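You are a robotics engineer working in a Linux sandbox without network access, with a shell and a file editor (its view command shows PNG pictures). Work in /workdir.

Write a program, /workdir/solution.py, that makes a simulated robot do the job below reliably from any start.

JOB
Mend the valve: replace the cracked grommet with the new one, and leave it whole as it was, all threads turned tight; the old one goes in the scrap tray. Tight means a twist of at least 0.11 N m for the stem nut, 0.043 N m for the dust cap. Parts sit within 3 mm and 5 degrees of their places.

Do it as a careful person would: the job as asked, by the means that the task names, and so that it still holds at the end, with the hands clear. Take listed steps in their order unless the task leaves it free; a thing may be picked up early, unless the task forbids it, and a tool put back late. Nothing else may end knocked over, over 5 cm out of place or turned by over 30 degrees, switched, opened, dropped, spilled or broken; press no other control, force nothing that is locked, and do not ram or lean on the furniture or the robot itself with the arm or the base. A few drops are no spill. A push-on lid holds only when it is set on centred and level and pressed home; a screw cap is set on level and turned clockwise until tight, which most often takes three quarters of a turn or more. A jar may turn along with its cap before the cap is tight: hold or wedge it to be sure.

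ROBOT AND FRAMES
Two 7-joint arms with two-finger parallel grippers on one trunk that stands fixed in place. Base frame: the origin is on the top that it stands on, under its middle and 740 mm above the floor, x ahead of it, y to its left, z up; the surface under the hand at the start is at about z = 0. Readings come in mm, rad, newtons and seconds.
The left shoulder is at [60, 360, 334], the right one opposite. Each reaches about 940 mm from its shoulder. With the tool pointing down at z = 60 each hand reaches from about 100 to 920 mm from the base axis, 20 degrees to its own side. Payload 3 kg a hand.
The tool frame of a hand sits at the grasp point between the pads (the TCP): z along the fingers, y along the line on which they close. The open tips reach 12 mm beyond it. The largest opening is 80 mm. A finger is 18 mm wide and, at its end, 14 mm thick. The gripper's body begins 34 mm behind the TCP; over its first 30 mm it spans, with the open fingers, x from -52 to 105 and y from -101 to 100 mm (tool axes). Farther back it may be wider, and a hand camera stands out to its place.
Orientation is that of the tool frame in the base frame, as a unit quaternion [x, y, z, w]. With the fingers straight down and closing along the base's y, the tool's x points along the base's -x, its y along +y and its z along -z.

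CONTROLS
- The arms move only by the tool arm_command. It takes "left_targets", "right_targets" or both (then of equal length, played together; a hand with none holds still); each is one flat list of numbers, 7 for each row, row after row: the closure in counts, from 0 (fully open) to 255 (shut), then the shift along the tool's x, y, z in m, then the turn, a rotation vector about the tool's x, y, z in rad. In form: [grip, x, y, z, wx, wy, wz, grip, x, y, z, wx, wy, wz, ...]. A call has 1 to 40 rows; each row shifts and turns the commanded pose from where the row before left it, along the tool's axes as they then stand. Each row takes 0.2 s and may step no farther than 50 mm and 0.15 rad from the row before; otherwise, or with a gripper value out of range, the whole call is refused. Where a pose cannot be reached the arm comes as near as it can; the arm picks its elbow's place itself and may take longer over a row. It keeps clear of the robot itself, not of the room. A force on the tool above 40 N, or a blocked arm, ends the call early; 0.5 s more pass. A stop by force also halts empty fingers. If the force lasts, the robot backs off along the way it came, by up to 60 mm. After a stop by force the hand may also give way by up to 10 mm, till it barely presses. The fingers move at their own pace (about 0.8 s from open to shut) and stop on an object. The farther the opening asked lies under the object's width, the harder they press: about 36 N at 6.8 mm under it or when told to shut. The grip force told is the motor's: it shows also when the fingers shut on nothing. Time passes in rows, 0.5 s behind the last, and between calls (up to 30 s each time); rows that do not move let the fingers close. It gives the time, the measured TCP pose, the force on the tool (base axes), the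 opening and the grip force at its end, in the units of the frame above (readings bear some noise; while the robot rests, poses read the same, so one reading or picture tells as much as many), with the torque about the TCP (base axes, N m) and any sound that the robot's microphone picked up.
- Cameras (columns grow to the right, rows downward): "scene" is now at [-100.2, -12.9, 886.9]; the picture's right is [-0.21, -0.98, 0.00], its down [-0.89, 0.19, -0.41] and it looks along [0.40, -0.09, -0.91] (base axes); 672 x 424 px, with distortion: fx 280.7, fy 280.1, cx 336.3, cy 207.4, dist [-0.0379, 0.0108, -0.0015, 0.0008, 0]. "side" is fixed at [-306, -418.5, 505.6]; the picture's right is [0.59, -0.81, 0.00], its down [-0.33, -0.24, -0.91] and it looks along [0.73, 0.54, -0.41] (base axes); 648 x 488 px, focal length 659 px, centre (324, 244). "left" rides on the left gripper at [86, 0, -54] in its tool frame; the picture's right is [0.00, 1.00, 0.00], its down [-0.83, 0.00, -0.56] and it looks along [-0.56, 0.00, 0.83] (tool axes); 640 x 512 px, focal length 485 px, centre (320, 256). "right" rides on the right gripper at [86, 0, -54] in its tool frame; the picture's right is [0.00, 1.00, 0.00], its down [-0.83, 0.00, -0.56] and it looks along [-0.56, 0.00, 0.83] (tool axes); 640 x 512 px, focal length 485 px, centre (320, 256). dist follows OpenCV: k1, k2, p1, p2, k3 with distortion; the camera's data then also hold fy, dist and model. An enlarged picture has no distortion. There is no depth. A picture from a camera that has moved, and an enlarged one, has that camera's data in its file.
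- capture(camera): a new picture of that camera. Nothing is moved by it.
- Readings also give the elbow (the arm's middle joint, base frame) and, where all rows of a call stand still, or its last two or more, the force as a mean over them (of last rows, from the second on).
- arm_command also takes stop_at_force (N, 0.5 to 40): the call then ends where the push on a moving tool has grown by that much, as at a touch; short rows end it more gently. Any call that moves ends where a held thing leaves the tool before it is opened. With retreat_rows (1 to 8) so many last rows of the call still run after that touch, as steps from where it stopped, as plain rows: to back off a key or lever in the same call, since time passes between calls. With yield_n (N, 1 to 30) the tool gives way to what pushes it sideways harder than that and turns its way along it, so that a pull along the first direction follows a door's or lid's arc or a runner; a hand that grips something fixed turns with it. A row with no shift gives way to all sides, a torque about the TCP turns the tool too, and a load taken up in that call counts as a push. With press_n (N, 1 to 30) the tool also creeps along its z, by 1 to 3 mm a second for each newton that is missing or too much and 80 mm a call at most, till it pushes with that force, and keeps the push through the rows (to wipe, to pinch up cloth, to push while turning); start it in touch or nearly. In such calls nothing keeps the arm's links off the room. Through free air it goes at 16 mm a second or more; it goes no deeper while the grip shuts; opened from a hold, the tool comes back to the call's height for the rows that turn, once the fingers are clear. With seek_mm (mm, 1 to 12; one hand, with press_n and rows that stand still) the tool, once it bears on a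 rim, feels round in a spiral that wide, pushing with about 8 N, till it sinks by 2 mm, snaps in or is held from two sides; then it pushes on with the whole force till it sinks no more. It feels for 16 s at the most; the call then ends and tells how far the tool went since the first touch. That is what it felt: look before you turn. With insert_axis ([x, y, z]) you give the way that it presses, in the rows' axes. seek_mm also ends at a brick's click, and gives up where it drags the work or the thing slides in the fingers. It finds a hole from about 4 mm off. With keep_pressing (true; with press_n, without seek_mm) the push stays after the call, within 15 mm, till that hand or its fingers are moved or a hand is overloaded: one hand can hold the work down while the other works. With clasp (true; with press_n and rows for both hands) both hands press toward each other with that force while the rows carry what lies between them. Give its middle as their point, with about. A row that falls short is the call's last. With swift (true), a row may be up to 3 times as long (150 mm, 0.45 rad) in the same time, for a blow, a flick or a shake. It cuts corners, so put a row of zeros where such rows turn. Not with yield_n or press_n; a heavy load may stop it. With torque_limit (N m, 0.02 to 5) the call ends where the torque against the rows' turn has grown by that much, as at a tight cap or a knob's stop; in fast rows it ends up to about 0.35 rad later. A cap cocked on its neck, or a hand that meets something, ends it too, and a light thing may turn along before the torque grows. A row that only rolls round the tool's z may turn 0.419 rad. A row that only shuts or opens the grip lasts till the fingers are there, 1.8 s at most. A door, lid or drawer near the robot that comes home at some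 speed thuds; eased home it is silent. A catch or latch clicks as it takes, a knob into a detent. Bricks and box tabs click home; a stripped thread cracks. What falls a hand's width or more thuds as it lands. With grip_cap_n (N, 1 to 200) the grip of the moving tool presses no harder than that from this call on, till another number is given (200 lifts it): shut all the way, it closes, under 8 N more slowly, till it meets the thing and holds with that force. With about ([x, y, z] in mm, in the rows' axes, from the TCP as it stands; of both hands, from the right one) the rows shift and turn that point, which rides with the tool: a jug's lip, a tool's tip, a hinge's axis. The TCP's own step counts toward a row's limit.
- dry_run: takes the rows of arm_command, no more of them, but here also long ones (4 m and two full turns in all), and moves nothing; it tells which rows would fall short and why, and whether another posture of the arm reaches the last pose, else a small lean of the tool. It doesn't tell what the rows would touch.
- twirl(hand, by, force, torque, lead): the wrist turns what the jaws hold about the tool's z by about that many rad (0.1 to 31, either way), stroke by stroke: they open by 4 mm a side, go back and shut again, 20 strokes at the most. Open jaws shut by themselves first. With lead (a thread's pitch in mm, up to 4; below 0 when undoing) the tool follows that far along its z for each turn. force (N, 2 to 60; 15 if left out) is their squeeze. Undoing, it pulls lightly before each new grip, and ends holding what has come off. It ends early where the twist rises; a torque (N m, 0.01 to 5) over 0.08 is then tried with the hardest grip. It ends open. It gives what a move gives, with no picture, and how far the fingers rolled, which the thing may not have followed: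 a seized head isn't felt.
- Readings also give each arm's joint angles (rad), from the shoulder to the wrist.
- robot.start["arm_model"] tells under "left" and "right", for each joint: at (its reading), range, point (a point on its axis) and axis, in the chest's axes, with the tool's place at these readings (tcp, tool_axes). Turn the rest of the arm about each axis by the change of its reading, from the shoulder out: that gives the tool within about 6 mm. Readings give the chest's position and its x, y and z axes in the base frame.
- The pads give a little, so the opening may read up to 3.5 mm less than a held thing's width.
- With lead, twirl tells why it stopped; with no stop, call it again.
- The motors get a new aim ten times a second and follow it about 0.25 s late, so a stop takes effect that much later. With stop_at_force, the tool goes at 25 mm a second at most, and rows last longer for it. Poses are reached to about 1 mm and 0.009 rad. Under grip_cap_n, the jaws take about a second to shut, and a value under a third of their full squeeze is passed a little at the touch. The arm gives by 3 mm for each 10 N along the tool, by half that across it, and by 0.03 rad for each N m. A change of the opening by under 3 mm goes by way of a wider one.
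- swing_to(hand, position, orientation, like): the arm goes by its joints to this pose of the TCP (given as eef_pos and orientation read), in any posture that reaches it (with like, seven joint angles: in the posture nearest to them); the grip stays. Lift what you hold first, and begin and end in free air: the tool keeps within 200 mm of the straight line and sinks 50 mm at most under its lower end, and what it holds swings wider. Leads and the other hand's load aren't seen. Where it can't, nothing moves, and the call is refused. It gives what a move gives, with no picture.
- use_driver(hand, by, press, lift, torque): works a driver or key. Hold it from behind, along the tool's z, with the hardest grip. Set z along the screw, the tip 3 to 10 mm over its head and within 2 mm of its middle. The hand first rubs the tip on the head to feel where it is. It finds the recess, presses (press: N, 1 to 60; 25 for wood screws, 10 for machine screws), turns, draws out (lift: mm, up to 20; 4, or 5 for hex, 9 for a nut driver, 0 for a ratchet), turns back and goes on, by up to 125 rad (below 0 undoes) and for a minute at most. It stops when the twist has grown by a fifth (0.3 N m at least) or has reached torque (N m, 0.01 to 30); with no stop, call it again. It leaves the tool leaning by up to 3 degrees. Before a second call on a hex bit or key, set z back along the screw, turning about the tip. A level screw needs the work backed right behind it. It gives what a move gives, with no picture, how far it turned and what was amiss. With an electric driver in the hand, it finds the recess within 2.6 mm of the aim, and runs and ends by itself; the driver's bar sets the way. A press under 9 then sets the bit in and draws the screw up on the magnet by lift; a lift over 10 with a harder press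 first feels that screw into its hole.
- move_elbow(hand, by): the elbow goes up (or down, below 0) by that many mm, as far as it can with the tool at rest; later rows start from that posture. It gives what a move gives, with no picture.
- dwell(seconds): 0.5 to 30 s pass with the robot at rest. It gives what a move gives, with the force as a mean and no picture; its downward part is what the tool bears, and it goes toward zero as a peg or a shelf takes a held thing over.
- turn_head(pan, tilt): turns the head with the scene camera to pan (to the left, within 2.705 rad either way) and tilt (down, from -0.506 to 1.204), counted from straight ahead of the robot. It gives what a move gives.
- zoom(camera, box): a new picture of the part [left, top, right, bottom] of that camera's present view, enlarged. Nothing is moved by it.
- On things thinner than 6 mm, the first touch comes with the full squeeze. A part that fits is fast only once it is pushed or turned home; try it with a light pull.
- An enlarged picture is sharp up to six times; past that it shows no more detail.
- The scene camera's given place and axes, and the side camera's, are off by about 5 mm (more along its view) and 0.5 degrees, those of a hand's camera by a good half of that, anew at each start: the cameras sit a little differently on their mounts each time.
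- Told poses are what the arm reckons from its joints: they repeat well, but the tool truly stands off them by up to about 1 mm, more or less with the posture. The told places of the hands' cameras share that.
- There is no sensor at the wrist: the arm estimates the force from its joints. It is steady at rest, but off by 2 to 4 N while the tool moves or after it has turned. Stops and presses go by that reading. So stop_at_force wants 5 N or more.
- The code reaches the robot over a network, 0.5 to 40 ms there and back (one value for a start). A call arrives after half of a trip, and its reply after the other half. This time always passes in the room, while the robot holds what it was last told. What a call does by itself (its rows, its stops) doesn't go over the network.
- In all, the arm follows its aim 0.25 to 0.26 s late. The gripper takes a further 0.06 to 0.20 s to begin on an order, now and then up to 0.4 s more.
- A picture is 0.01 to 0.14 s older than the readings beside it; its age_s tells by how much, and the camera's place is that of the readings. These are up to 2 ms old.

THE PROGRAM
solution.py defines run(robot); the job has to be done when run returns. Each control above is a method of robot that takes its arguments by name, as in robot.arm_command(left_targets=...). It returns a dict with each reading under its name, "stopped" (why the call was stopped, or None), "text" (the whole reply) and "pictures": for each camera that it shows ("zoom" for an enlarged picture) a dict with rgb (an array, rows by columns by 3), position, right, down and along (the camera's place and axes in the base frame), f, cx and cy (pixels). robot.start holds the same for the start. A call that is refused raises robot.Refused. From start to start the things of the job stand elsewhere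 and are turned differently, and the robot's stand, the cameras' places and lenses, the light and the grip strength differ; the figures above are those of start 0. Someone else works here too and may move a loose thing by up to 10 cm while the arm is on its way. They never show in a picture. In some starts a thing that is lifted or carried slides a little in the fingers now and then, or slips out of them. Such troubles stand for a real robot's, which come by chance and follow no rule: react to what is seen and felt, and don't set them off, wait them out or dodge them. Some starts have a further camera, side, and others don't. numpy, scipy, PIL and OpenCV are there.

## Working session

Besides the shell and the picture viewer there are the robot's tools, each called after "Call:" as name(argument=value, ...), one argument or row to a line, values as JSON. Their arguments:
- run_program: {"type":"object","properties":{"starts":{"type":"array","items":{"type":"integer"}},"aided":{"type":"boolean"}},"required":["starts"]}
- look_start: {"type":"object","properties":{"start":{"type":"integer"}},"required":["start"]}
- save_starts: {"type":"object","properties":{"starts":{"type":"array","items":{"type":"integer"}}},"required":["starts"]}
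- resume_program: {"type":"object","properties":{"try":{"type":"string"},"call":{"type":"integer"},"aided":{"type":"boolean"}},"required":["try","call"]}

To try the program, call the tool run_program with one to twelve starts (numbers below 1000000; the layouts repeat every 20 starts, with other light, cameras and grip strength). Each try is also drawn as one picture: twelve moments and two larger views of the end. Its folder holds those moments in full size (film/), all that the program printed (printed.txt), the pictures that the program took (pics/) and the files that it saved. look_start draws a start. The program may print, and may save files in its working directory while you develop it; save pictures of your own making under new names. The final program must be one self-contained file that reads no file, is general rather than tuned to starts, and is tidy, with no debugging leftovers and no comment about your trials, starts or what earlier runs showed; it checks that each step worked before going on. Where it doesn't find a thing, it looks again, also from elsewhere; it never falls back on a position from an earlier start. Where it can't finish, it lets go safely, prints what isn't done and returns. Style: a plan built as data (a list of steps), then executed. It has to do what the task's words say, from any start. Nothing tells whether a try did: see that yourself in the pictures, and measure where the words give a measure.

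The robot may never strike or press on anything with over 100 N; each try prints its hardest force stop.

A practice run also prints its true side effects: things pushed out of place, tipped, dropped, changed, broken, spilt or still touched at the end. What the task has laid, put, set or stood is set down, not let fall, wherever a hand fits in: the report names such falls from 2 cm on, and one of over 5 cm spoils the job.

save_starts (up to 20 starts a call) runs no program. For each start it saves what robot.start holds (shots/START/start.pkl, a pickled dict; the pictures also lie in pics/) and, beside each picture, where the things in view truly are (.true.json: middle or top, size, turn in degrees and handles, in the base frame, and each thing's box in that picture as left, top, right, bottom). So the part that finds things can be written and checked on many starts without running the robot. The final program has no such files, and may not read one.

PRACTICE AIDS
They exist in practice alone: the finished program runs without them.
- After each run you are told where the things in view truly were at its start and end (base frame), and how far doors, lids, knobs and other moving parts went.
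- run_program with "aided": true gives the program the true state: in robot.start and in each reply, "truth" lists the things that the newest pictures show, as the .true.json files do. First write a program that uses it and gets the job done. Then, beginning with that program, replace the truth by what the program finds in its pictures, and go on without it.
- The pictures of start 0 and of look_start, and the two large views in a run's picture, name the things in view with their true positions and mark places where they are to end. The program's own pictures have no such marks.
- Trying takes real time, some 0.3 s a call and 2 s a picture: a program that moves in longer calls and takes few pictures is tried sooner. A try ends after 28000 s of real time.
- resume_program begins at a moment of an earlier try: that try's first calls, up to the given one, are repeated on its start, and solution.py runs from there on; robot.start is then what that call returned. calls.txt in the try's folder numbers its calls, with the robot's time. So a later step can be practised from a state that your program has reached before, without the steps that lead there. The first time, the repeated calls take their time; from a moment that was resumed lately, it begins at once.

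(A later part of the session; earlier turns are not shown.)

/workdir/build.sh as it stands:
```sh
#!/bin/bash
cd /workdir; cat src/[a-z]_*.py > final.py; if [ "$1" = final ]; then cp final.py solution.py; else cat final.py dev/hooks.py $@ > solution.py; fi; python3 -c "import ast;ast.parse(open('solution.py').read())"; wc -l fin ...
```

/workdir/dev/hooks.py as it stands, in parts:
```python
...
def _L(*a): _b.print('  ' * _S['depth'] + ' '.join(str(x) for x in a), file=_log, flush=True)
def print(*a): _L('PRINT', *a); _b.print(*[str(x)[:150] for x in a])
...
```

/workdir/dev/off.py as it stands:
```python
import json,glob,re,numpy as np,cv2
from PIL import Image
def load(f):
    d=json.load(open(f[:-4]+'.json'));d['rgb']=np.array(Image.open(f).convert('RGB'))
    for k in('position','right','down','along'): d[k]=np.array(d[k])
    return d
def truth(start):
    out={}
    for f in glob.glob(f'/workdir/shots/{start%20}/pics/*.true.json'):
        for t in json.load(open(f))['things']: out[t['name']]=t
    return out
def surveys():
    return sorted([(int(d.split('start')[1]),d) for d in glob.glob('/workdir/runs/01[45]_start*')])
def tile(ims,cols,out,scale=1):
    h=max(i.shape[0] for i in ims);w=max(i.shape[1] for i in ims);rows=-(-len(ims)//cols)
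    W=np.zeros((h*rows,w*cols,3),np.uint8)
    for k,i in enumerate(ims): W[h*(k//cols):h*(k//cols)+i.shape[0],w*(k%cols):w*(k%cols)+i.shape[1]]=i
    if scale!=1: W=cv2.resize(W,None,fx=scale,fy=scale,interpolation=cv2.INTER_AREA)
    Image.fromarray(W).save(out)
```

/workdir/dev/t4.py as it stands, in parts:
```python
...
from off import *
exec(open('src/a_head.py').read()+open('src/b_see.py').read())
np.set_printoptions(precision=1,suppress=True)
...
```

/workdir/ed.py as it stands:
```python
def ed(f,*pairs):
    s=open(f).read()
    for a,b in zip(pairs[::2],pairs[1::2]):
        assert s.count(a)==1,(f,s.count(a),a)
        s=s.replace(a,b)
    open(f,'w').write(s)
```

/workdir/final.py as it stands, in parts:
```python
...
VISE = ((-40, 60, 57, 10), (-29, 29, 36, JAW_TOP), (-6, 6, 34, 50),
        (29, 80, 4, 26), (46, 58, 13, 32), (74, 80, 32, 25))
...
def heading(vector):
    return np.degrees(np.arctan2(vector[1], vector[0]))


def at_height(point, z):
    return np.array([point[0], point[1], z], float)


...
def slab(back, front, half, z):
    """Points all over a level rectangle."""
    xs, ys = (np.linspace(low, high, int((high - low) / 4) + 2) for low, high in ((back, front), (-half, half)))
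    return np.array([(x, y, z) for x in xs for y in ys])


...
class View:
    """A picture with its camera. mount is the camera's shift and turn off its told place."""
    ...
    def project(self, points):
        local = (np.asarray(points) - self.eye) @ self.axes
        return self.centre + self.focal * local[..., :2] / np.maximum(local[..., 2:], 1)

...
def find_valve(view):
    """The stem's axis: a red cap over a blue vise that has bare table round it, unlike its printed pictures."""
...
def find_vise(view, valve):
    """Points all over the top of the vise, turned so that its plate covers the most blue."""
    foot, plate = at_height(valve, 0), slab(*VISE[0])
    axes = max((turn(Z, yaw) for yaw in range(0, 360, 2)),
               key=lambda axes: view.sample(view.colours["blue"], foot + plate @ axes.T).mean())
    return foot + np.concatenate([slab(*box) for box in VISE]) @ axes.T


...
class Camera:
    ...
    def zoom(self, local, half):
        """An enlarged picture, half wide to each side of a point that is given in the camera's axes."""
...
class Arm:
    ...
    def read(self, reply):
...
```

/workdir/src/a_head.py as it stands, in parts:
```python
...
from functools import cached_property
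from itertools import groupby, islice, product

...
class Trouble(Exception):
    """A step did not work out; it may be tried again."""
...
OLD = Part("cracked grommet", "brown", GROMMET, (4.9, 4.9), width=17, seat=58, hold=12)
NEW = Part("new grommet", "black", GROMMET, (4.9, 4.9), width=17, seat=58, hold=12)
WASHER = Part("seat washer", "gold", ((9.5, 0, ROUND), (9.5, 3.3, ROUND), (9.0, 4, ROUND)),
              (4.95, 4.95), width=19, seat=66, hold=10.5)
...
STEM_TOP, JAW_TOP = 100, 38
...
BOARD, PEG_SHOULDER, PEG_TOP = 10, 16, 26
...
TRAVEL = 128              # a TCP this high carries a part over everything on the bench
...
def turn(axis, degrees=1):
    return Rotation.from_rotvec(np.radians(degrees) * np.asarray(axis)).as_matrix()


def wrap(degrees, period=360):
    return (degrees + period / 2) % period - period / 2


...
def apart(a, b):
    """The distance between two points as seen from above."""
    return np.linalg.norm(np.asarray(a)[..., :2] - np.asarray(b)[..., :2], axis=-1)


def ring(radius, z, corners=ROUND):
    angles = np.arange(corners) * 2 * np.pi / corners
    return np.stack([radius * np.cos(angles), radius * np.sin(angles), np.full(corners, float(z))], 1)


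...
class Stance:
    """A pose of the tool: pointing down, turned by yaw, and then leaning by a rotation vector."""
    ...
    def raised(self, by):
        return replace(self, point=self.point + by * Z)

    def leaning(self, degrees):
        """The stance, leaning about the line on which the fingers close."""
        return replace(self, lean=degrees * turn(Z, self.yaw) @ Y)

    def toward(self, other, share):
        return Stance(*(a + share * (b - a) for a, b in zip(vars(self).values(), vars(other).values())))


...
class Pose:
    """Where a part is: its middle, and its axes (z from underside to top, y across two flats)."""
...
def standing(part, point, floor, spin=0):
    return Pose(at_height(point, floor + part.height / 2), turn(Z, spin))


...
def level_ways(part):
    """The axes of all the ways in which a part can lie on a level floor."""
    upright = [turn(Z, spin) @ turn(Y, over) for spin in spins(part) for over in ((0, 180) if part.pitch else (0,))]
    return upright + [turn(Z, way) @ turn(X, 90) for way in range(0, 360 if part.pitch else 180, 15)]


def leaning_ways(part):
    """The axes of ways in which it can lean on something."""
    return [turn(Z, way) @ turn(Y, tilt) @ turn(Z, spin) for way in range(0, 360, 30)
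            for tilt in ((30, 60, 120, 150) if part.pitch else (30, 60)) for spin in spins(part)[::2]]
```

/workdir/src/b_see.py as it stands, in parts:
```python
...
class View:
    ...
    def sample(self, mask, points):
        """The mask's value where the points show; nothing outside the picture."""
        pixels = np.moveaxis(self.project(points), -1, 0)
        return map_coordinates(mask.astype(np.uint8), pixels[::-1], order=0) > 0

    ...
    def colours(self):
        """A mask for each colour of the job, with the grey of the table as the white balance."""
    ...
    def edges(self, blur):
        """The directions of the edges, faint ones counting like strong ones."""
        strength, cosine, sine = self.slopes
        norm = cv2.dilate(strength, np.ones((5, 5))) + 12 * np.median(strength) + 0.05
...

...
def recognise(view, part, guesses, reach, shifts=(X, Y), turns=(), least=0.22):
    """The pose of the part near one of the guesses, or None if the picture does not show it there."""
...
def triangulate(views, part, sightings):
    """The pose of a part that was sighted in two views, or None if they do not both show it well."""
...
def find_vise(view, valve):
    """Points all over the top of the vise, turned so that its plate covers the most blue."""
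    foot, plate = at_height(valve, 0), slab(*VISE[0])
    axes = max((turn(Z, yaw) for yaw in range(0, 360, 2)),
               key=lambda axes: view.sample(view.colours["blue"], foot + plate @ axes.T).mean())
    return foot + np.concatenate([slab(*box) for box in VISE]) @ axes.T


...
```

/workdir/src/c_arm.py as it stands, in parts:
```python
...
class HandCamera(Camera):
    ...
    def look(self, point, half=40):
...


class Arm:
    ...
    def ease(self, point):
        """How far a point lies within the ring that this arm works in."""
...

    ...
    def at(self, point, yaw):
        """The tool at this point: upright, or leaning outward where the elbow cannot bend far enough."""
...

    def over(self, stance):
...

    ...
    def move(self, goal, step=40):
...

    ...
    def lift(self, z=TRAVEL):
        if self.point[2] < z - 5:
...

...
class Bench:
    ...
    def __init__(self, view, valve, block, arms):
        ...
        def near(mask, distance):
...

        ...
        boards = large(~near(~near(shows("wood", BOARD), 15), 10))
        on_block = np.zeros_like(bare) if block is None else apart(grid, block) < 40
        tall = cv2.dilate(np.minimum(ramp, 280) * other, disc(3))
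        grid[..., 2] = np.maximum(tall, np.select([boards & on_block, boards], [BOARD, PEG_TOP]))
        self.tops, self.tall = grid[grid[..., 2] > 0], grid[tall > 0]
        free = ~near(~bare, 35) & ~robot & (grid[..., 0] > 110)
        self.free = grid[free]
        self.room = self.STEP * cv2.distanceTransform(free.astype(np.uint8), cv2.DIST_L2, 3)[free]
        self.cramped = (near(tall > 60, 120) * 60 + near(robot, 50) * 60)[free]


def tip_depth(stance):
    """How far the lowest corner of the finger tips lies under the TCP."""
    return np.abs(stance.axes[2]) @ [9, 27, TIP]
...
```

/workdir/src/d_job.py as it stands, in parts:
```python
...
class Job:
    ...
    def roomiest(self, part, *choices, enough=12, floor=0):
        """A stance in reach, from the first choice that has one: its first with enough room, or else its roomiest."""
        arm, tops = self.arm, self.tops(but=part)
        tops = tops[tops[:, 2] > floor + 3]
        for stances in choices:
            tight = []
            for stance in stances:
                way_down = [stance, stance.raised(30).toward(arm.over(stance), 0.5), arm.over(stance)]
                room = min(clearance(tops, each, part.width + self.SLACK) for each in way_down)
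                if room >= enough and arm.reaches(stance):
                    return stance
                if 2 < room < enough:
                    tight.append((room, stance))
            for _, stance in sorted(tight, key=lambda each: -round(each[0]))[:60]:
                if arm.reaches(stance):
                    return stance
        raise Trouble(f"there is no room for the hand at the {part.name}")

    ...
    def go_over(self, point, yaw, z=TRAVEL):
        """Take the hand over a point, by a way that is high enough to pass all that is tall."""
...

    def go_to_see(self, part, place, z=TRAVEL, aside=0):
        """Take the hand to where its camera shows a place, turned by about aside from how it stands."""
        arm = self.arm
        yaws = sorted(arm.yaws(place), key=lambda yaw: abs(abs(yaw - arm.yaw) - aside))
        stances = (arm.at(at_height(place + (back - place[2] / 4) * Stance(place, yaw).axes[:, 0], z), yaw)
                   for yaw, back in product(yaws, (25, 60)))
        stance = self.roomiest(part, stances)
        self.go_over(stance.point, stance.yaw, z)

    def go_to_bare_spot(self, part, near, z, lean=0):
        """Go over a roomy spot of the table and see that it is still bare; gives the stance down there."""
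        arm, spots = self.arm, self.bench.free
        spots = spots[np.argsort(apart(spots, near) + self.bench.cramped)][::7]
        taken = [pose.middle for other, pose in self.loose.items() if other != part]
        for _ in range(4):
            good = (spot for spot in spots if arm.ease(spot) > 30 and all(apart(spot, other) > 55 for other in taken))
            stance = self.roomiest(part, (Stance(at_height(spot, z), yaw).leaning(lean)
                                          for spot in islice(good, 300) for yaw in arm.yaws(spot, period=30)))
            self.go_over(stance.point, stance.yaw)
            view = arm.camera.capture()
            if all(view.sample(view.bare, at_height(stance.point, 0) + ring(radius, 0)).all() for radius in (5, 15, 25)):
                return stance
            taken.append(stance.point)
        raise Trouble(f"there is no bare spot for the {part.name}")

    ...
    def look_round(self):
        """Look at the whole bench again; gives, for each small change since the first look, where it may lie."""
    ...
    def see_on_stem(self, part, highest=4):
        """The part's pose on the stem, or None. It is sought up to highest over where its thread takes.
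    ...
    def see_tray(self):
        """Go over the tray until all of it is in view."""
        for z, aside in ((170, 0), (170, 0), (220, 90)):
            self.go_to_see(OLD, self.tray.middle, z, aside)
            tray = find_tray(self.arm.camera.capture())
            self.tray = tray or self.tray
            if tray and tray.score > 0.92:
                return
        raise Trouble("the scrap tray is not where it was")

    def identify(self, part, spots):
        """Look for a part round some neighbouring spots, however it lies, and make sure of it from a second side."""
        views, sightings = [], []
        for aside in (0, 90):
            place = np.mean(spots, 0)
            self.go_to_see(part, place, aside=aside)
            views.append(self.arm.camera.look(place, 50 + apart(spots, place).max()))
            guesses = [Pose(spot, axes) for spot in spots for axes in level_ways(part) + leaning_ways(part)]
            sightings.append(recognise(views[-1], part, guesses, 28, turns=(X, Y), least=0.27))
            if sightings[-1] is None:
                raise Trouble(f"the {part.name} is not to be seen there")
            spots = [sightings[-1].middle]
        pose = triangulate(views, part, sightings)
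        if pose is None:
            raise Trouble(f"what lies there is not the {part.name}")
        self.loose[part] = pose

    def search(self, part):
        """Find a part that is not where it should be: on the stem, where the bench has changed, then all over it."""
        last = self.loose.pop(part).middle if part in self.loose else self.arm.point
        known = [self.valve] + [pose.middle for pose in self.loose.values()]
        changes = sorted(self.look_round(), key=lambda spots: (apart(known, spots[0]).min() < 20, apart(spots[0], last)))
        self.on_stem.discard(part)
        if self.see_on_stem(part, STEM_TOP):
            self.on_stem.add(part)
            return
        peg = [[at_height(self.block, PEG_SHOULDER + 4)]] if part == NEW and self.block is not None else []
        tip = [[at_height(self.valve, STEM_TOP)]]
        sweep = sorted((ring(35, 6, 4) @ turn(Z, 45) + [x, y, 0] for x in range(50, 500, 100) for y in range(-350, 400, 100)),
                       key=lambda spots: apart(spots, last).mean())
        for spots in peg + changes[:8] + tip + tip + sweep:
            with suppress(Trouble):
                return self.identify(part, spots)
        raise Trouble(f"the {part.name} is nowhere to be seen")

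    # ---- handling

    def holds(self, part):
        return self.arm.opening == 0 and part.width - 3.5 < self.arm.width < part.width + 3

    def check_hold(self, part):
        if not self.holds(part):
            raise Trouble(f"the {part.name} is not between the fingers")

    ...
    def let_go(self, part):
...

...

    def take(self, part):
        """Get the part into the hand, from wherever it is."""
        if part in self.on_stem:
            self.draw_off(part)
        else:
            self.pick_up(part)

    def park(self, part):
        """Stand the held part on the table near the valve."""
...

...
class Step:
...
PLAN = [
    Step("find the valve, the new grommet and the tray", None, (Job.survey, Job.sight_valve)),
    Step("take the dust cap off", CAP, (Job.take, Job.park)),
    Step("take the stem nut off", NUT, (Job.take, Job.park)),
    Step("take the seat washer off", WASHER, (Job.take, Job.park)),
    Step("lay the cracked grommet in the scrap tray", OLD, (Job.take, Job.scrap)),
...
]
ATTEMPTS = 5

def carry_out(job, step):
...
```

```bash
cd /workdir && cat > prints.sh <<'E'
#!/bin/bash
cd /workdir; for d in runs/$1_start${2:-*}; do echo "== $d"; grep -E "PRINT|Error" $d/log.txt | grep -v "does not sit right" | sed -E 's/ +/ /g; s/PRINT //; s/^ ?(take|lay|fit|screw|see)[^:]*: //; s/ valve \[.*//; s/spin -?[0-9]+ //; s/(\.[0-9])[0-9]+/\1/g' | cut -c1-110; done
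E
chmod +x prints.sh; ./prints.sh 030
```

```text
== runs/030_start106
 DROP dust cap
 found dust cap <[227.7 -1.6 44.1] tilt 0.0 s 0.6> true (228, -1, 45, -82, 0)
 DROP stem nut
 found stem nut <[165.7 1.3 7.5 ] tilt 0.0 s 0.4> true (166, 2, 8, 90, 0)
 DROP seat washer
 found seat washer <[152.3 -46.5 2. ] tilt 0.0 s 0.6> true (152, -47, 2, -128, 0)
 DROP cracked grommet
 found cracked grommet <[225.3 -91.4 4. ] tilt 0.0 s 0.6> true (225, -92, 4, -86, 0)
 DROP new grommet
 found new grommet <[ 328.4 -187.7 4. ] tilt 0.0 s 0.5> true (328, -188, 4, -145, 0)
 DROP seat washer
 found seat washer None true (227, 1, 40, 53, 0)
the seat washer is nowhere to be seen
 found seat washer None true (227, 1, 40, 53, 0)
the seat washer is nowhere to be seen
 found seat washer None true (227, 1, 40, 53, 0)
the seat washer is nowhere to be seen
 found seat washer <[226.4 0.5 39.9] tilt 0.0 s 0.4> true (227, 1, 40, 53, 0)
the stem nut is not where it was
 found stem nut <[277.7 -84.4 7.5 ] tilt 0.0 s 0.5> true (278, -84, 8, -33, 0)
 DROP stem nut
the stem nut is not between the fingers
 found stem nut <[277.2 -84.1 7.5 ] tilt 0.0 s 0.5> true (277, -85, 8, -33, 0)
 DROP dust cap
 found dust cap <[176.1 -79.4 6.5 ] tilt 0.0 s 0.6> true (176, -80, 7, -111, 0)
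The valve is mended.
== runs/030_start20
 DROP dust cap
 DROP stem nut
 found stem nut <[230.4 78.8 45.5] tilt 0.0 s 0.5> true (230, 80, 46, 90, 0)
something is in the fingers' way at the stem nut
 found stem nut <[230.2 78.9 45.5] tilt 0.0 s 0.5> true (230, 80, 46, 90, 0)
 DROP seat washer
 found seat washer <[196.6 62.3 2. ] tilt 0.0 s 0.6> true (197, 63, 2, -142, 0)
something is in the fingers' way at the seat washer
 found seat washer <[196.6 62.3 2. ] tilt 0.0 s 0.6> true (197, 63, 2, -142, 0)
something is in the fingers' way at the seat washer
 found seat washer <[196.5 62.3 2. ] tilt 0.0 s 0.6> true (197, 63, 2, -142, 0)
something is in the fingers' way at the seat washer
 found seat washer <[196.7 62.3 2. ] tilt 0.0 s 0.6> true (197, 63, 2, -142, 0)
something is in the fingers' way at the seat washer
Not done: take the seat washer off; lay the cracked grommet in the scrap tray; fit the new grommet; fit the se
== runs/030_start21
 DROP dust cap
 found dust cap <[425.8 59.6 41.5 ] tilt 30.7 s 0.3> true (227, 138, 45, -125, 0)
there is no room for the hand at the dust cap
 found dust cap <[226.5 138.1 44.5] tilt 0.0 s 0.5> true (227, 138, 45, -125, 0)
 DROP stem nut
 found stem nut <[220.6 79.0 7.5 ] tilt 90.0 s 0.4> true (220, 79, 8, -67, 90)
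 DROP seat washer
 found seat washer <[305.9 37.7 2. ] tilt 0.0 s 0.6> true (306, 38, 2, 149, 0)
 DROP cracked grommet
 found cracked grommet <[242.8 39.4 8.5 ] tilt 90.0 s 0.5> true (243, 40, 8, -136, 90)
there is no room for the hand at the cracked grommet
 found cracked grommet <[242.9 39.4 8.5] tilt 91.0 s 0.6> true (243, 40, 8, -136, 90)
there is no room for the hand at the cracked grommet
 found cracked grommet <[242.7 39.9 8.5 ] tilt 90.0 s 0.5> true (243, 40, 8, -136, 90)
there is no room for the hand at the cracked grommet
 found cracked grommet <[242.9 39.1 8.5 ] tilt 90.0 s 0.5> true (243, 40, 8, -136, 90)
there is no room for the hand at the cracked grommet
Not done: lay the cracked grommet in the scrap tray; fit the new grommet; fit the seat washer; screw the stem 
== runs/030_start22
 DROP dust cap
 found dust cap <[235.5 26.4 6.5 ] tilt 0.0 s 0.6> true (236, 26, 7, -139, 0)
 DROP stem nut
 found stem nut <[280.2 25.0 7.5 ] tilt 0.0 s 0.5> true (280, 25, 8, 36, 0)
 DROP seat washer
 found seat washer <[115.0 77.2 2. ] tilt 0.0 s 0.6> true (115, 77, 2, -30, 0)
 DROP cracked grommet
 found cracked grommet <[194.2 16.7 4. ] tilt 0.0 s 0.5> true (195, 17, 4, -3, 0)
there is no room for the hand at the new grommet
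 found new grommet <[166.8 35.9 19.5] tilt 0.0 s 0.5> true (167, 36, 20, -124, 0)
 DROP new grommet
 found new grommet <[167.4 36.4 19.4] tilt 3.1 s 0.5> true (168, 36, 20, -127, 4)
 DROP seat washer
 found seat washer <[290.7 -1.2 2. ] tilt 0.0 s 0.6> true (290, -1, 2, 174, 0)
 DROP stem nut
 found stem nut <[213.9 102.7 16.8] tilt 0.0 s 0.6> true (214, 103, 18, 43, 0)
stopped in row 1 (right hand): the force on the tool passed its limit at 40 N (the readings are from after the
 found stem nut <[213.9 102.5 17.2] tilt 0.0 s 0.5> true (214, 103, 18, 43, 0)
stopped in row 1 (right hand): the force on the tool passed its limit at 40 N (the readings are from after the
 found stem nut <[213.8 102.8 17.2] tilt 0.0 s 0.5> true (214, 103, 18, 43, 0)
 DROP dust cap
 found dust cap <[113.3 139.8 6.5 ] tilt 0.0 s 0.6> true (113, 140, 7, 100, 0)
The valve is mended.
== runs/030_start26
 DROP dust cap
 found dust cap <[166.5 -0.2 6.5 ] tilt 0.0 s 0.6> true (166, 0, 7, -81, 0)
 DROP stem nut
 found stem nut <[153.8 46. 7.5 ] tilt 0.0 s 0.5> true (154, 46, 8, 90, 0)
 DROP seat washer
 found seat washer <[189.5 -90.5 2. ] tilt 0.0 s 0.6> true (190, -90, 2, -89, 0)
 DROP cracked grommet
 found cracked grommet <[172.3 -78.2 8.5 ] tilt 90.0 s 0.5> true (172, -79, 8, -177, 90)
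the left arm does not reach [ 148. -188. 170.]
 found cracked grommet <[ 180.3 -109.9 4. ] tilt 0.0 s 0.6> true (181, -110, 4, 117, 180)
the cracked grommet is not where it was
 found cracked grommet <[271.0 -93.3 4. ] tilt 0.0 s 0.6> true (271, -93, 4, 94, 180)
 DROP new grommet
 found new grommet <[200.7 -77.6 8.5 ] tilt 90.0 s 0.5> true (201, -78, 8, 177, 90)
 DROP seat washer
 found seat washer <[196.8 15.9 2. ] tilt 0.0 s 0.6> true (197, 16, 2, -137, 180)
the seat washer is not between the fingers
 found seat washer <[197.1 16.1 2. ] tilt 0.0 s 0.6> true (197, 16, 2, -137, 180)
the seat washer is not between the fingers
 found seat washer <[197.1 16.0 2. ] tilt 0.0 s 0.6> true (197, 16, 2, -137, 180)
something is in the fingers' way at the seat washer
 found seat washer <[197.0 15.8 2. ] tilt 0.0 s 0.6> true (197, 16, 2, -137, 180)
something is in the fingers' way at the seat washer
Not done: fit the seat washer; screw the stem nut tight; screw the dust cap tight; see that the cracked gromme
== runs/030_start27
 DROP dust cap
 found dust cap <[331.0 96.5 6.5 ] tilt 0.0 s 0.6> true (331, 96, 7, -148, 0)
 DROP stem nut
 found stem nut <[369.3 68.3 7.5 ] tilt 0.0 s 0.5> true (370, 68, 8, 60, 0)
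 DROP seat washer
 found seat washer <[184.2 204.5 2. ] tilt 0.0 s 0.6> true (185, 204, 2, -168, 0)
 DROP cracked grommet
 found cracked grommet <[312.3 50.4 4. ] tilt 0.0 s 0.5> true (313, 50, 4, -90, 0)
stopped in row 4 (right hand): the held thing left the tool; the commanded pose is now the measured one
 found cracked grommet <[312.6 44.9 4. ] tilt 0.0 s 0.5> true (313, 45, 4, -60, 0)
 DROP new grommet
 found new grommet <[266.0 76. 20.2] tilt 5.2 s 0.5> true (266, 76, 20, -79, 6)
 DROP seat washer
 found seat washer <[323.5 119.3 2. ] tilt 0.0 s 0.6> true (324, 119, 2, -168, 0)
 DROP stem nut
 found stem nut <[172.4 204.9 7.5 ] tilt 90.0 s 0.4> true (173, 204, 8, 86, 90)
 DROP dust cap
 found dust cap <[235.8 147.0 6.5 ] tilt 0.0 s 0.6> true (236, 147, 7, -148, 0)
The valve is mended.
== runs/030_start37
 DROP dust cap
 found dust cap <[176.5 100.0 6.5 ] tilt 0.0 s 0.6> true (176, 100, 7, -115, 0)
the dust cap is not where it was
 found dust cap <[154.0 41.1 6.5 ] tilt 0.0 s 0.6> true (154, 41, 7, -97, 0)
 DROP stem nut
 found stem nut <[203.6 149.7 17.4] tilt 0.0 s 0.6> true (204, 150, 18, -135, 0)
 DROP seat washer
 found seat washer <[139.3 100.1 2. ] tilt 0.0 s 0.6> true (139, 101, 2, -109, 0)
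 DROP cracked grommet
 found cracked grommet <[158.4 96.7 4. ] tilt 0.0 s 0.5> true (158, 97, 4, -86, 0)
 DROP new grommet
the new grommet does not slide down the stem
 found new grommet stem true (150, 200, 62, -124, 0)
 DROP seat washer
 found seat washer <[215.9 59.7 2. ] tilt 0.0 s 0.6> true (216, 60, 2, -139, 0)
 DROP stem nut
 found stem nut <[278.5 89.8 7.5 ] tilt 90.0 s 0.5> true (278, 90, 8, -101, 90)
the stem nut is not to be seen there
 found stem nut <[ 443.4 -201.9 7.5 ] tilt 90.0 s 0.4> true (443, -202, 8, -11, 90)
the stem nut does not stand up
 found stem nut <[ 382.7 -252.2 7.5 ] tilt 90.0 s 0.4> true (383, -253, 8, -41, 90)
the stem nut does not stand up
 found stem nut <[ 447.0 -206.2 7.5 ] tilt 90.0 s 0.4> true (447, -206, 8, -101, 90)
 DROP dust cap
 found dust cap <[175.4 102.4 6.5 ] tilt 0.0 s 0.6> true (176, 102, 7, -68, 0)
The valve is mended.
```

```bash
cd /workdir && f(){ sed -E 's/ +/ /g; s/STOP stopped in row/STOP/; s/\(right hand\)|\(left hand\)//; s/the force on the tool//; s/the commande.*d//' | cut -c1-200; }; grep -A7 "> close_on seat washer" runs/030_start20/log.txt | sed -n '10,14p' | f; grep -A7 "> close_on seat washer" runs/030_start26/log.txt | sed -n '19,25p;37,40p' | f; grep -B7 -m1 "passed its limit" runs/030_start22/log.txt | f; grep -A4 "> close_on stem nut" runs/030_start20/log.txt | sed -n '7,10p' | f;  grep -E "< seize|> lower stem|< grasp" runs/030_start37/log.txt | grep -E "seize|lower" | sed -n '12,30p' | f
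```

```text
 > close_on seat washer [[196.99 62.51 12.88] yaw 10 lean [ 2. -10. 0.]] 15 0.00
 #494 r t487 n1 [196.6 62.5 27.3] [ 10. -10. -0.2] w 29.0 ff 0.0 F [ 1 -2 -2] T -0.29 q3 -0.1 q4 2.54 
 #495 r t489 n3 [197.5 62.4 21. ] [ 9.9 -10. -0.2] w 29.0 ff 0.0 F [0 2 1] T -0.04 q3 -0.1 q4 2.52 STOP 3 :  changed by as much as was asked;  pose now l 
 !! something is in the fingers' way at the seat washer
 !! something is in the fingers' way at the seat washer
 > close_on seat washer [[159.99 30.78 10.5 ] yaw -43 lean [0. 0. 0.]] 15 0.00
 #1017 l t932 n1 [160.5 30.7 25.1] [-43.4 -0.2 -0.3] w 29.2 ff 0.1 F [-2 1 0] T 0.05 q3 0.0 q4 2.83 
 #1018 l t933 n3 [159.2 30.6 15.4] [-43.5 0.1 -0. ] w 29.2 ff 0.0 F [ 0 -1 0] T 0.24 q3 0.0 q4 2.81 
 #1019 l t936 n14 [159.5 30.8 12.4] [-43.1 0.1 -0. ] w 29.2 ff 0.1 F [-1 1 1] T -0.2 q3 -0.0 q4 2.81 STOP 10 :  changed by as much as was asked;  pose now l 
 #1020 l t936 n1 [159.6 30.6 13.4] [-43.1 0.1 -0. ] w 29.2 ff 0.0 F [-1 1 0] T -0.25 q3 -0.0 q4 2.81 
 #1021 l t938 n1 [159.6 30.6 13.3] [-43.1 0.1 -0. ] w 17.0 ff 15.0 F [-1 1 0] T -0.25 q3 -0.0 q4 2.81 {'seat washer': (160, 30, 2, -65, 0)}
 #1022 l t939 n5 [159.6 30.5 42.9] [-43.1 0.1 -0. ] w 17.3 ff 16.3 F [ 0 0 -2] T -0.29 q3 0.2 q4 2.85 {'seat washer': (160, 31, 32, -65, 0)}
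 > close_on seat washer [[196.68 16.1 13.85] yaw 1 lean [ 0. -20. 0.]] 15 0.00
 #1091 l t1034 n1 [196.6 16.1 28.1] [ 1.1 -19.9 0.1] w 28.9 ff 0.0 F [ 0 0 -2] T -0.1 q3 -0.8 q4 2.81 
 #1092 l t1035 n3 [196.1 15.9 19. ] [ 1.2 -19.9 -0.1] w 28.9 ff 0.0 F [0 1 3] T 0.08 q3 -0.8 q4 2.79 
 #1093 l t1036 n15 [196. 15.8 19. ] [ 1.3 -19.9 -0.2] w 28.9 ff 0.1 F [ 0 -1 0] T -0.03 q3 -0.8 q4 2.80 STOP 3 :  changed by as much as was asked;  pose now li 
 > grasp stem nut
 < grasp [[210.99 93.25 23.24] yaw 72 lean [19. -6. 0.]]
 #641 r t821 n3 [211.2 94.2 54.2] [ 72.4 -20.4 0.1] w 25.1 ff 0.1 F [-2 1 0] T -0.31 q3 0.1 q4 2.62 
 > see_loose stem nut 6
 REC 642 stem nut <[214.45 103.91 16.88] tilt 0.0 spin 12 s 0.44> true (214, 103, 18, 43, 0)
 < see_loose <[214.45 103.91 16.88] tilt 0.0 spin 12 s 0.44>
 > close_on stem nut [[211.51 94.71 23.24] yaw 72 lean [19. -6. 0.]] 15 9.38
 #643 r t822 n1 [211.1 94. 45.8] [ 72.4 -20.2 0.2] w 25.1 ff 0.2 F [-4 -1 1] T -0.13 q3 0.1 q4 2.62 STOP 1 :  passed its limit at 40 N (the readings are from after the 
 > close_on stem nut [[228.84 79.02 51.91] yaw -0 lean [ -0. -20. 0.]] 15 38.06
 #280 r t286 n1 [229.1 80. 76.8] [ -1.1 -20.7 1. ] w 24.4 ff 0.1 F [ 1 -8 27] T -0.04 q3 -0.3 q4 2.49 {'seat washer': (250, 100, 69, -90, 5), 'cracked grommet': (250, 100, 62, -90, 2)}
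 #281 r t288 n6 [228.6 77.8 52.9] [ 0.1 -19.5 -1.1] w 25.1 ff 0.2 F [ 0 2 -1] T -0.12 q3 -0.4 q4 2.48 STOP 6 :  changed by as much as was asked;  grommet': (251, 100, 62, -92, 0)}
 !! something is in the fingers' way at the stem nut
 < seize [[250.3 115.89 15. ] yaw 15 lean [0. 0. 0.]]
 < seize [[276.95 90.08 13.85] yaw -11 lean [ -4. -20. 0.]]
 > lower stem nut [[ 405. -200. 14.35] yaw -11 lean [ -4. -20. 0.]]
 < seize [[ 407.12 -199.81 11.5 ] yaw 170 lean [0. 0. 0.]]
 > lower stem nut [[ 430. -205. 14.94] yaw 170 lean [ -8. -41. 0.]]
 < seize [[ 440.51 -201.68 14.44] yaw 169 lean [ -8. -41. 0.]]
 > lower stem nut [[ 380. -250. 14.94] yaw 139 lean [-27. -32. 0.]]
 < seize [[ 380.88 -251.33 14.18] yaw 139 lean [-16. -19. 0.]]
 > lower stem nut [[ 380. -250. 15.3] yaw 139 lean [-28. -32. 0.]]
 < seize [[ 381.51 -251.82 14.18] yaw 139 lean [-16. -19. 0.]]
 > lower stem nut [[ 380. -250. 15.3] yaw 139 lean [-28. -32. 0.]]
 < seize [[ 383.7 -252.51 14.18] yaw 139 lean [-17. -19. 0.]]
 > lower stem nut [[ 380. -250. 15.3] yaw 139 lean [-28. -32. 0.]]
 < seize [[ 382.11 -251.6 14.18] yaw 139 lean [-16. -19. 0.]]
 > lower stem nut [[ 380. -250. 15.3] yaw 139 lean [-27. -32. 0.]]
 < seize [[ 381.56 -251.69 14.18] yaw 139 lean [-16. -19. 0.]]
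 > lower stem nut [[ 440. -205. 15.3] yaw 169 lean [ -8. -41. 0.]]
 < seize [[ 443.17 -210.65 14.44] yaw 169 lean [ -8. -41. 0.]]
 > lower stem nut [[ 420. -205. 14.94] yaw 169 lean [ -8. -41. 0.]]
```

```bash
cd /workdir && cat > dev/t11.py <<'P'
import sys,pickle;sys.path.insert(0,'dev')
from off import *
exec(open('final.py').read())
out,mount,V,g=pickle.load(open('runs/023_start0/v.pkl','rb'));V[2]=0
ims=[];s=3
xs=np.arange(-60,100,1/s);ys=np.arange(-75,75,1/s)
for z in (10,38):
  for v in [View(p,mount) for p in out][:4]:
    G=np.stack([*np.meshgrid(xs,ys),np.full((len(ys),len(xs)),z)],-1)+V
    q=v.project(G).astype('f4');m=cv2.remap((255*(v.rgb/255.)**.6).astype('u1'),q[...,0],q[...,1],cv2.INTER_LINEAR)
    for x0,x1,h,zz in VISE:
        if zz==z: cv2.rectangle(m,((x0+60)*s,(75-h)*s),((x1+60)*s,(75+h)*s),(255,255,0),1)
    ims.append(m)
tile(ims,4,'pics/a.png',1)
P
python3 dev/t11.py; python3 - <<'P'
import sys;sys.path.insert(0,'/workdir/dev')
from off import *
exec(open('/workdir/final.py').read())
for d in sorted(glob.glob('/workdir/runs/0[23][08]_start*')):
    fs=sorted(glob.glob(d+'/pics/*zoom.png'))
    if len(fs)<2: continue
    v=View(load(fs[1]));V=find_valve(v)
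    if V is None: continue
    p=find_vise(v,V)-at_height(V,0);q=slab(*VISE[0]);print(d[-9:],round(heading(p[0])-heading(q[0])),end='; ')
P
```

```text
_start100 0; _start101 -2; _start102 2; _start103 0; _start104 -2; _start105 -4; _start107 2; _start110 -2; _start117 -4; _start106 -2; 0_start20 -2; 0_start21 -2; 0_start22 0; 0_start26 0; 0_start27 -2; 0_start37 -2; 
```

View /workdir/pics/a.png

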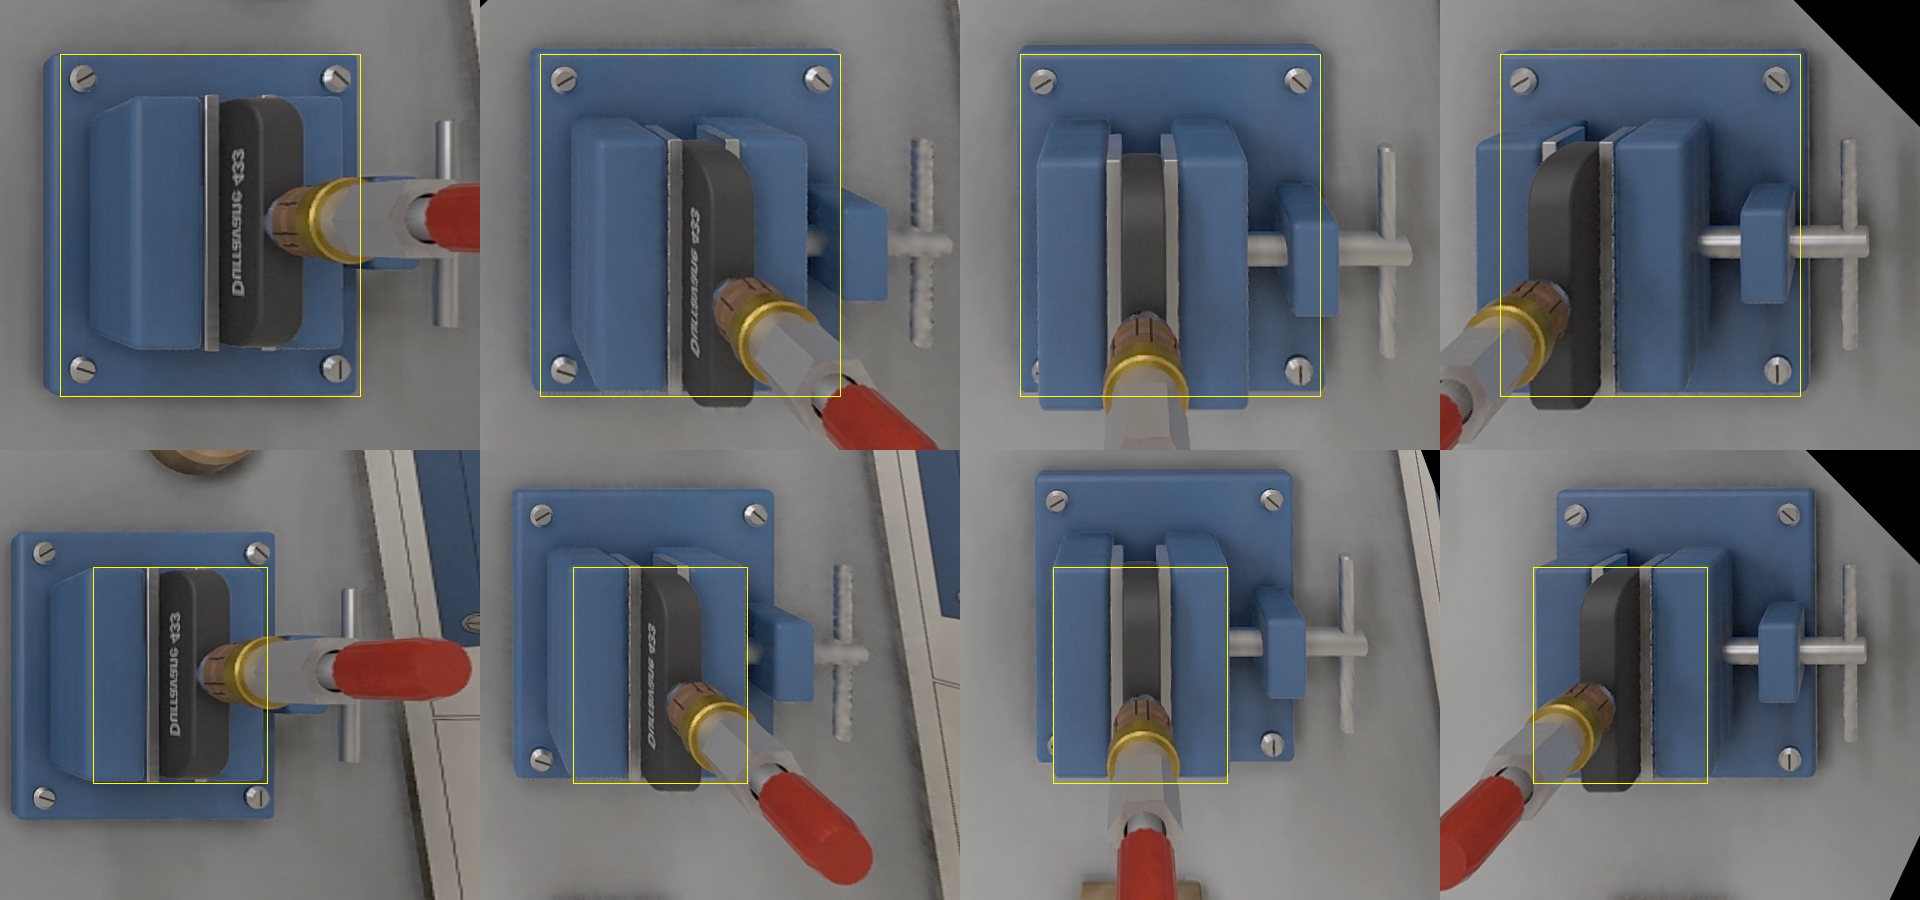

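```bash
cd /workdir && python3 - <<'P'
from ed import ed
ed('src/b_see.py',
'''    """Points all over the top of the vise, turned so that its plate covers the most blue."""
    foot, plate = at_height(valve, 0), slab(*VISE[0])
    axes = max((turn(Z, yaw) for yaw in range(0, 360, 2)),
               key=lambda axes: view.sample(view.colours["blue"], foot + plate @ axes.T).mean())
    return foot + np.concatenate([slab(*box) for box in VISE]) @ axes.T
''','''    """Points all over the top of the vise, turned so that its plate covers the most blue and runs along its edges."""
    foot, plate = at_height(valve, 0), slab(*VISE[0])
    yaw = max(range(0, 360, 3), key=lambda yaw: view.sample(view.colours["blue"], foot + plate @ turn(Z, yaw).T).mean())
    around = foot + (plate * [1.15, 1.15, 1]) @ turn(Z, yaw).T
    around = np.concatenate([around + [x, y, 0] for x, y in product(range(-2, 2), repeat=2)])
    edge = cv2.minAreaRect(around[view.sample(view.colours["blue"], around), :2].astype(np.float32))[2]
    return foot + np.concatenate([slab(*box) for box in VISE]) @ turn(Z, yaw + np.clip(wrap(edge - yaw, 90), -6, 6)).T
''')
s=open('src/d_job.py').read()
i,j=s.index('    def identify('),s.index('    # ---- handling')
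s=s[:i]+'''    def identify(self, part, spots):
        """Look for a part round some neighbouring spots, however it lies, till it has been seen from two sides."""
        sides, views, sightings = [], [], []
        while len(sightings) < 2:
            place = np.mean(spots, 0)
            if len(sides) > len(sightings) + 1 or self.bench.is_built_on(place):
                raise Trouble(f"the {part.name} is not to be seen there")
            self.go_to_see(part, place, shun=sides)
            sides.append(self.arm.yaw)
            view = self.arm.camera.look(place, 50 + apart(spots, place).max())
            guesses = [Pose(spot, axes) for spot in spots for axes in level_ways(part) + leaning_ways(part)]
            pose = recognise(view, part, guesses, 28, turns=(X, Y), least=0.27)
            if pose:
                views, sightings, spots = views + [view], sightings + [pose], [pose.middle]
        pose = triangulate(views, part, sightings)
        if pose is None:
            raise Trouble(f"what lies there is not the {part.name}")
        self.loose[part] = pose

    def search(self, part):
        """Find a part that is not where it should be: on the stem, where the bench has changed, then all over it."""
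        last = self.loose.pop(part).middle if part in self.loose else self.arm.point
        known = [self.valve] + [pose.middle for pose in self.loose.values()]
        changes = sorted(self.look_round(), key=lambda ray: (apart(known, ray[0]).min() < 20, apart(ray[0], last)))
        self.on_stem.discard(part)
        if self.see_on_stem(part, STEM_TOP):
            self.on_stem.add(part)
            return
        foot = at_height(self.valve, 0)
        peg = [[at_height(self.block, PEG_SHOULDER + 4)]] if part == NEW and self.block is not None else []
        vise = [[foot + STEM_TOP * Z], *([foot + spot] for spot in ring(25, JAW_TOP + 5, 4))]
        table = [ring(35, 6, 4) @ turn(Z, 45) + [x, y, 0] for x in range(50, 500, 100) for y in range(-350, 400, 100)]
        for spots in peg + changes[:8] + vise + sorted(table, key=lambda spots: apart(spots, last).mean()):
            with suppress(Trouble):
                return self.identify(part, spots)
        raise Trouble(f"the {part.name} is nowhere to be seen")

'''+s[j:]
open('src/d_job.py','w').write(s)
ed('src/c_arm.py',
'''        self.cramped = (near(tall > 60, 120) * 60 + near(robot, 50) * 60)[free]
''','''        self.cramped = (near(tall > 60, 120) * 60 + near(robot, 50) * 60)[free]

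    def is_built_on(self, point):
        return np.any((apart(self.tall, point) < self.STEP) & (self.tall[:, 2] > 40))
''')
ed('src/d_job.py',
'''    def go_to_see(self, part, place, z=TRAVEL, aside=0):
        """Take the hand to where its camera shows a place, turned by about aside from how it stands."""
        arm = self.arm
        yaws = sorted(arm.yaws(place), key=lambda yaw: abs(abs(yaw - arm.yaw) - aside))
''','''    def go_to_see(self, part, place, z=TRAVEL, shun=()):
        """Take the hand to where its camera shows a place, turned well away from the yaws to shun."""
        arm = self.arm
        yaws = sorted(arm.yaws(place), key=lambda yaw: -min([85] + [abs(yaw - side) for side in shun]))
''',
'''        for z, aside in ((170, 0), (170, 0), (220, 90)):
            self.go_to_see(OLD, self.tray.middle, z, aside)
''','''        for z in (170, 170, 220):
            self.go_to_see(OLD, self.tray.middle, z, shun=[self.arm.yaw] if z > 200 else [])
''',
'''                way_down = [stance, stance.raised(30).toward(arm.over(stance), 0.5), arm.over(stance)]
''','''                way_down = [stance.raised(by) for by in range(0, 30, 6 if stance.lean.any() else 30)]
                way_down += [stance.raised(30).toward(arm.over(stance), share) for share in (0, 0.15, 0.5, 1)]
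''',
'''    def go_to_bare_spot(self, part, near, z, lean=0):
        """Go over a roomy spot of the table and see that it is still bare; gives the stance down there."""
        arm, spots = self.arm, self.bench.free
''','''    def go_to_bare_spot(self, part, near, z, lean=None):
        """Go over a roomy spot of the table and see that it is still bare; gives the stance down there."""
        def stances(spot):
            # A hand that closes toward the shoulder is free to lean both ways.
            choice = (None, 30) if lean is None else (heading(spot - arm.shoulder) + 90, 180)
            return (Stance(at_height(spot, z), yaw).leaning(lean or 0) for yaw in arm.yaws(spot, *choice))

        arm, spots = self.arm, self.bench.free
''',
'''            stance = self.roomiest(part, (Stance(at_height(spot, z), yaw).leaning(lean)
                                          for spot in islice(good, 300) for yaw in arm.yaws(spot, period=30)))
''','''            stance = self.roomiest(part, chain.from_iterable(map(stances, islice(good, 300))))
''',
'''    def take(self, part):''','''    def take(self, part):''',
'ATTEMPTS = 5','ATTEMPTS = 6')
ed('src/a_head.py','from itertools import groupby','from itertools import chain, groupby')
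P
./build.sh dev/drop.py; python3 - <<'P'
import sys;sys.path.insert(0,'/workdir/dev')
from off import *
exec(open('/workdir/final.py').read())
for d in sorted(glob.glob('/workdir/runs/0[23][068]_start*')):
    fs=sorted(glob.glob(d+'/pics/*zoom.png'))
    if len(fs)<2: continue
    v=View(load(fs[1]));V=find_valve(v)
    if V is None: continue
    p=find_vise(v,V)-at_height(V,0);q=slab(*VISE[0]);print(d.split('start')[1],round(heading(p[0])-heading(q[0]),1),end='; ')
P
```

```text
1296 final.py
12 0.5; 13 0.3; 15 -0.6; 16 0.1; 18 0.0; 19 -0.4; 37 0.0; 9 0.0; 100 0.0; 101 0.2; 102 0.0; 103 0.0; 104 -0.3; 105 0.0; 107 -0.8; 110 0.0; 117 0.6; 106 -0.3; 20 0.1; 21 0.3; 22 0.0; 26 0.0; 27 0.1; 37 -0.5; 
```

```bash
cd /workdir && cat > dev/shove.py <<'E'

# ---- the washer is put at awkward places, over and over
def print(*a): _L('PRINT', *a)
def _run(robot):
    job = Job(robot); rng = np.random.default_rng(int(robot.start['pictures']['scene']['rgb'].sum()))
    for step in PLAN[:4]: assert carry_out(job, step)
    arm = job.arm; home = job.loose[WASHER].middle.copy(); part = WASHER; view = job.overview
    for k in range(8):
        if not carry_out(job, Step('take', part, (Job.take,))): return
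        for _ in range(3000):
            t = home + turn(Z, rng.uniform(0, 360)) @ X * rng.uniform(40, 100); t[2] = 0
            ok = all(view.sample(view.bare, t + ring(r, 0)).all() for r in (4, 10)) and all(apart(t, p.middle) > 22 for p in job.loose.values())
            hard = not view.sample(view.bare, t + ring(24, 0)).all() or min(apart(t, a.shoulder) for a in job.arms) < 200 or arm.ease(t) < -20 or apart(t, Z) < 130 or any(apart(t, p.middle) < 32 for p in job.loose.values())
            if ok and hard: break
        try: st = job.roomiest(part, *[[arm.at(at_height(t, z), yaw) for yaw in arm.yaws(t)] for z in (16, 24, 34, 46, 60, 90, 128)], enough=6)
        except Trouble: print('CANNOT PUT', t); job.park(part); continue
        job.go_over(st.point, st.yaw); arm.move(st, step=15); job.let_go(part); arm.lift()
        job.loose[part] = standing(part, home, 0); print('PUT', np.round(t[:2]), 'from', st.point[2])
    if carry_out(job, Step('take', part, (Job.take, Job.park))): print('ALL OK')
E
./build.sh dev/shove.py
```

```text
1296 final.py
```

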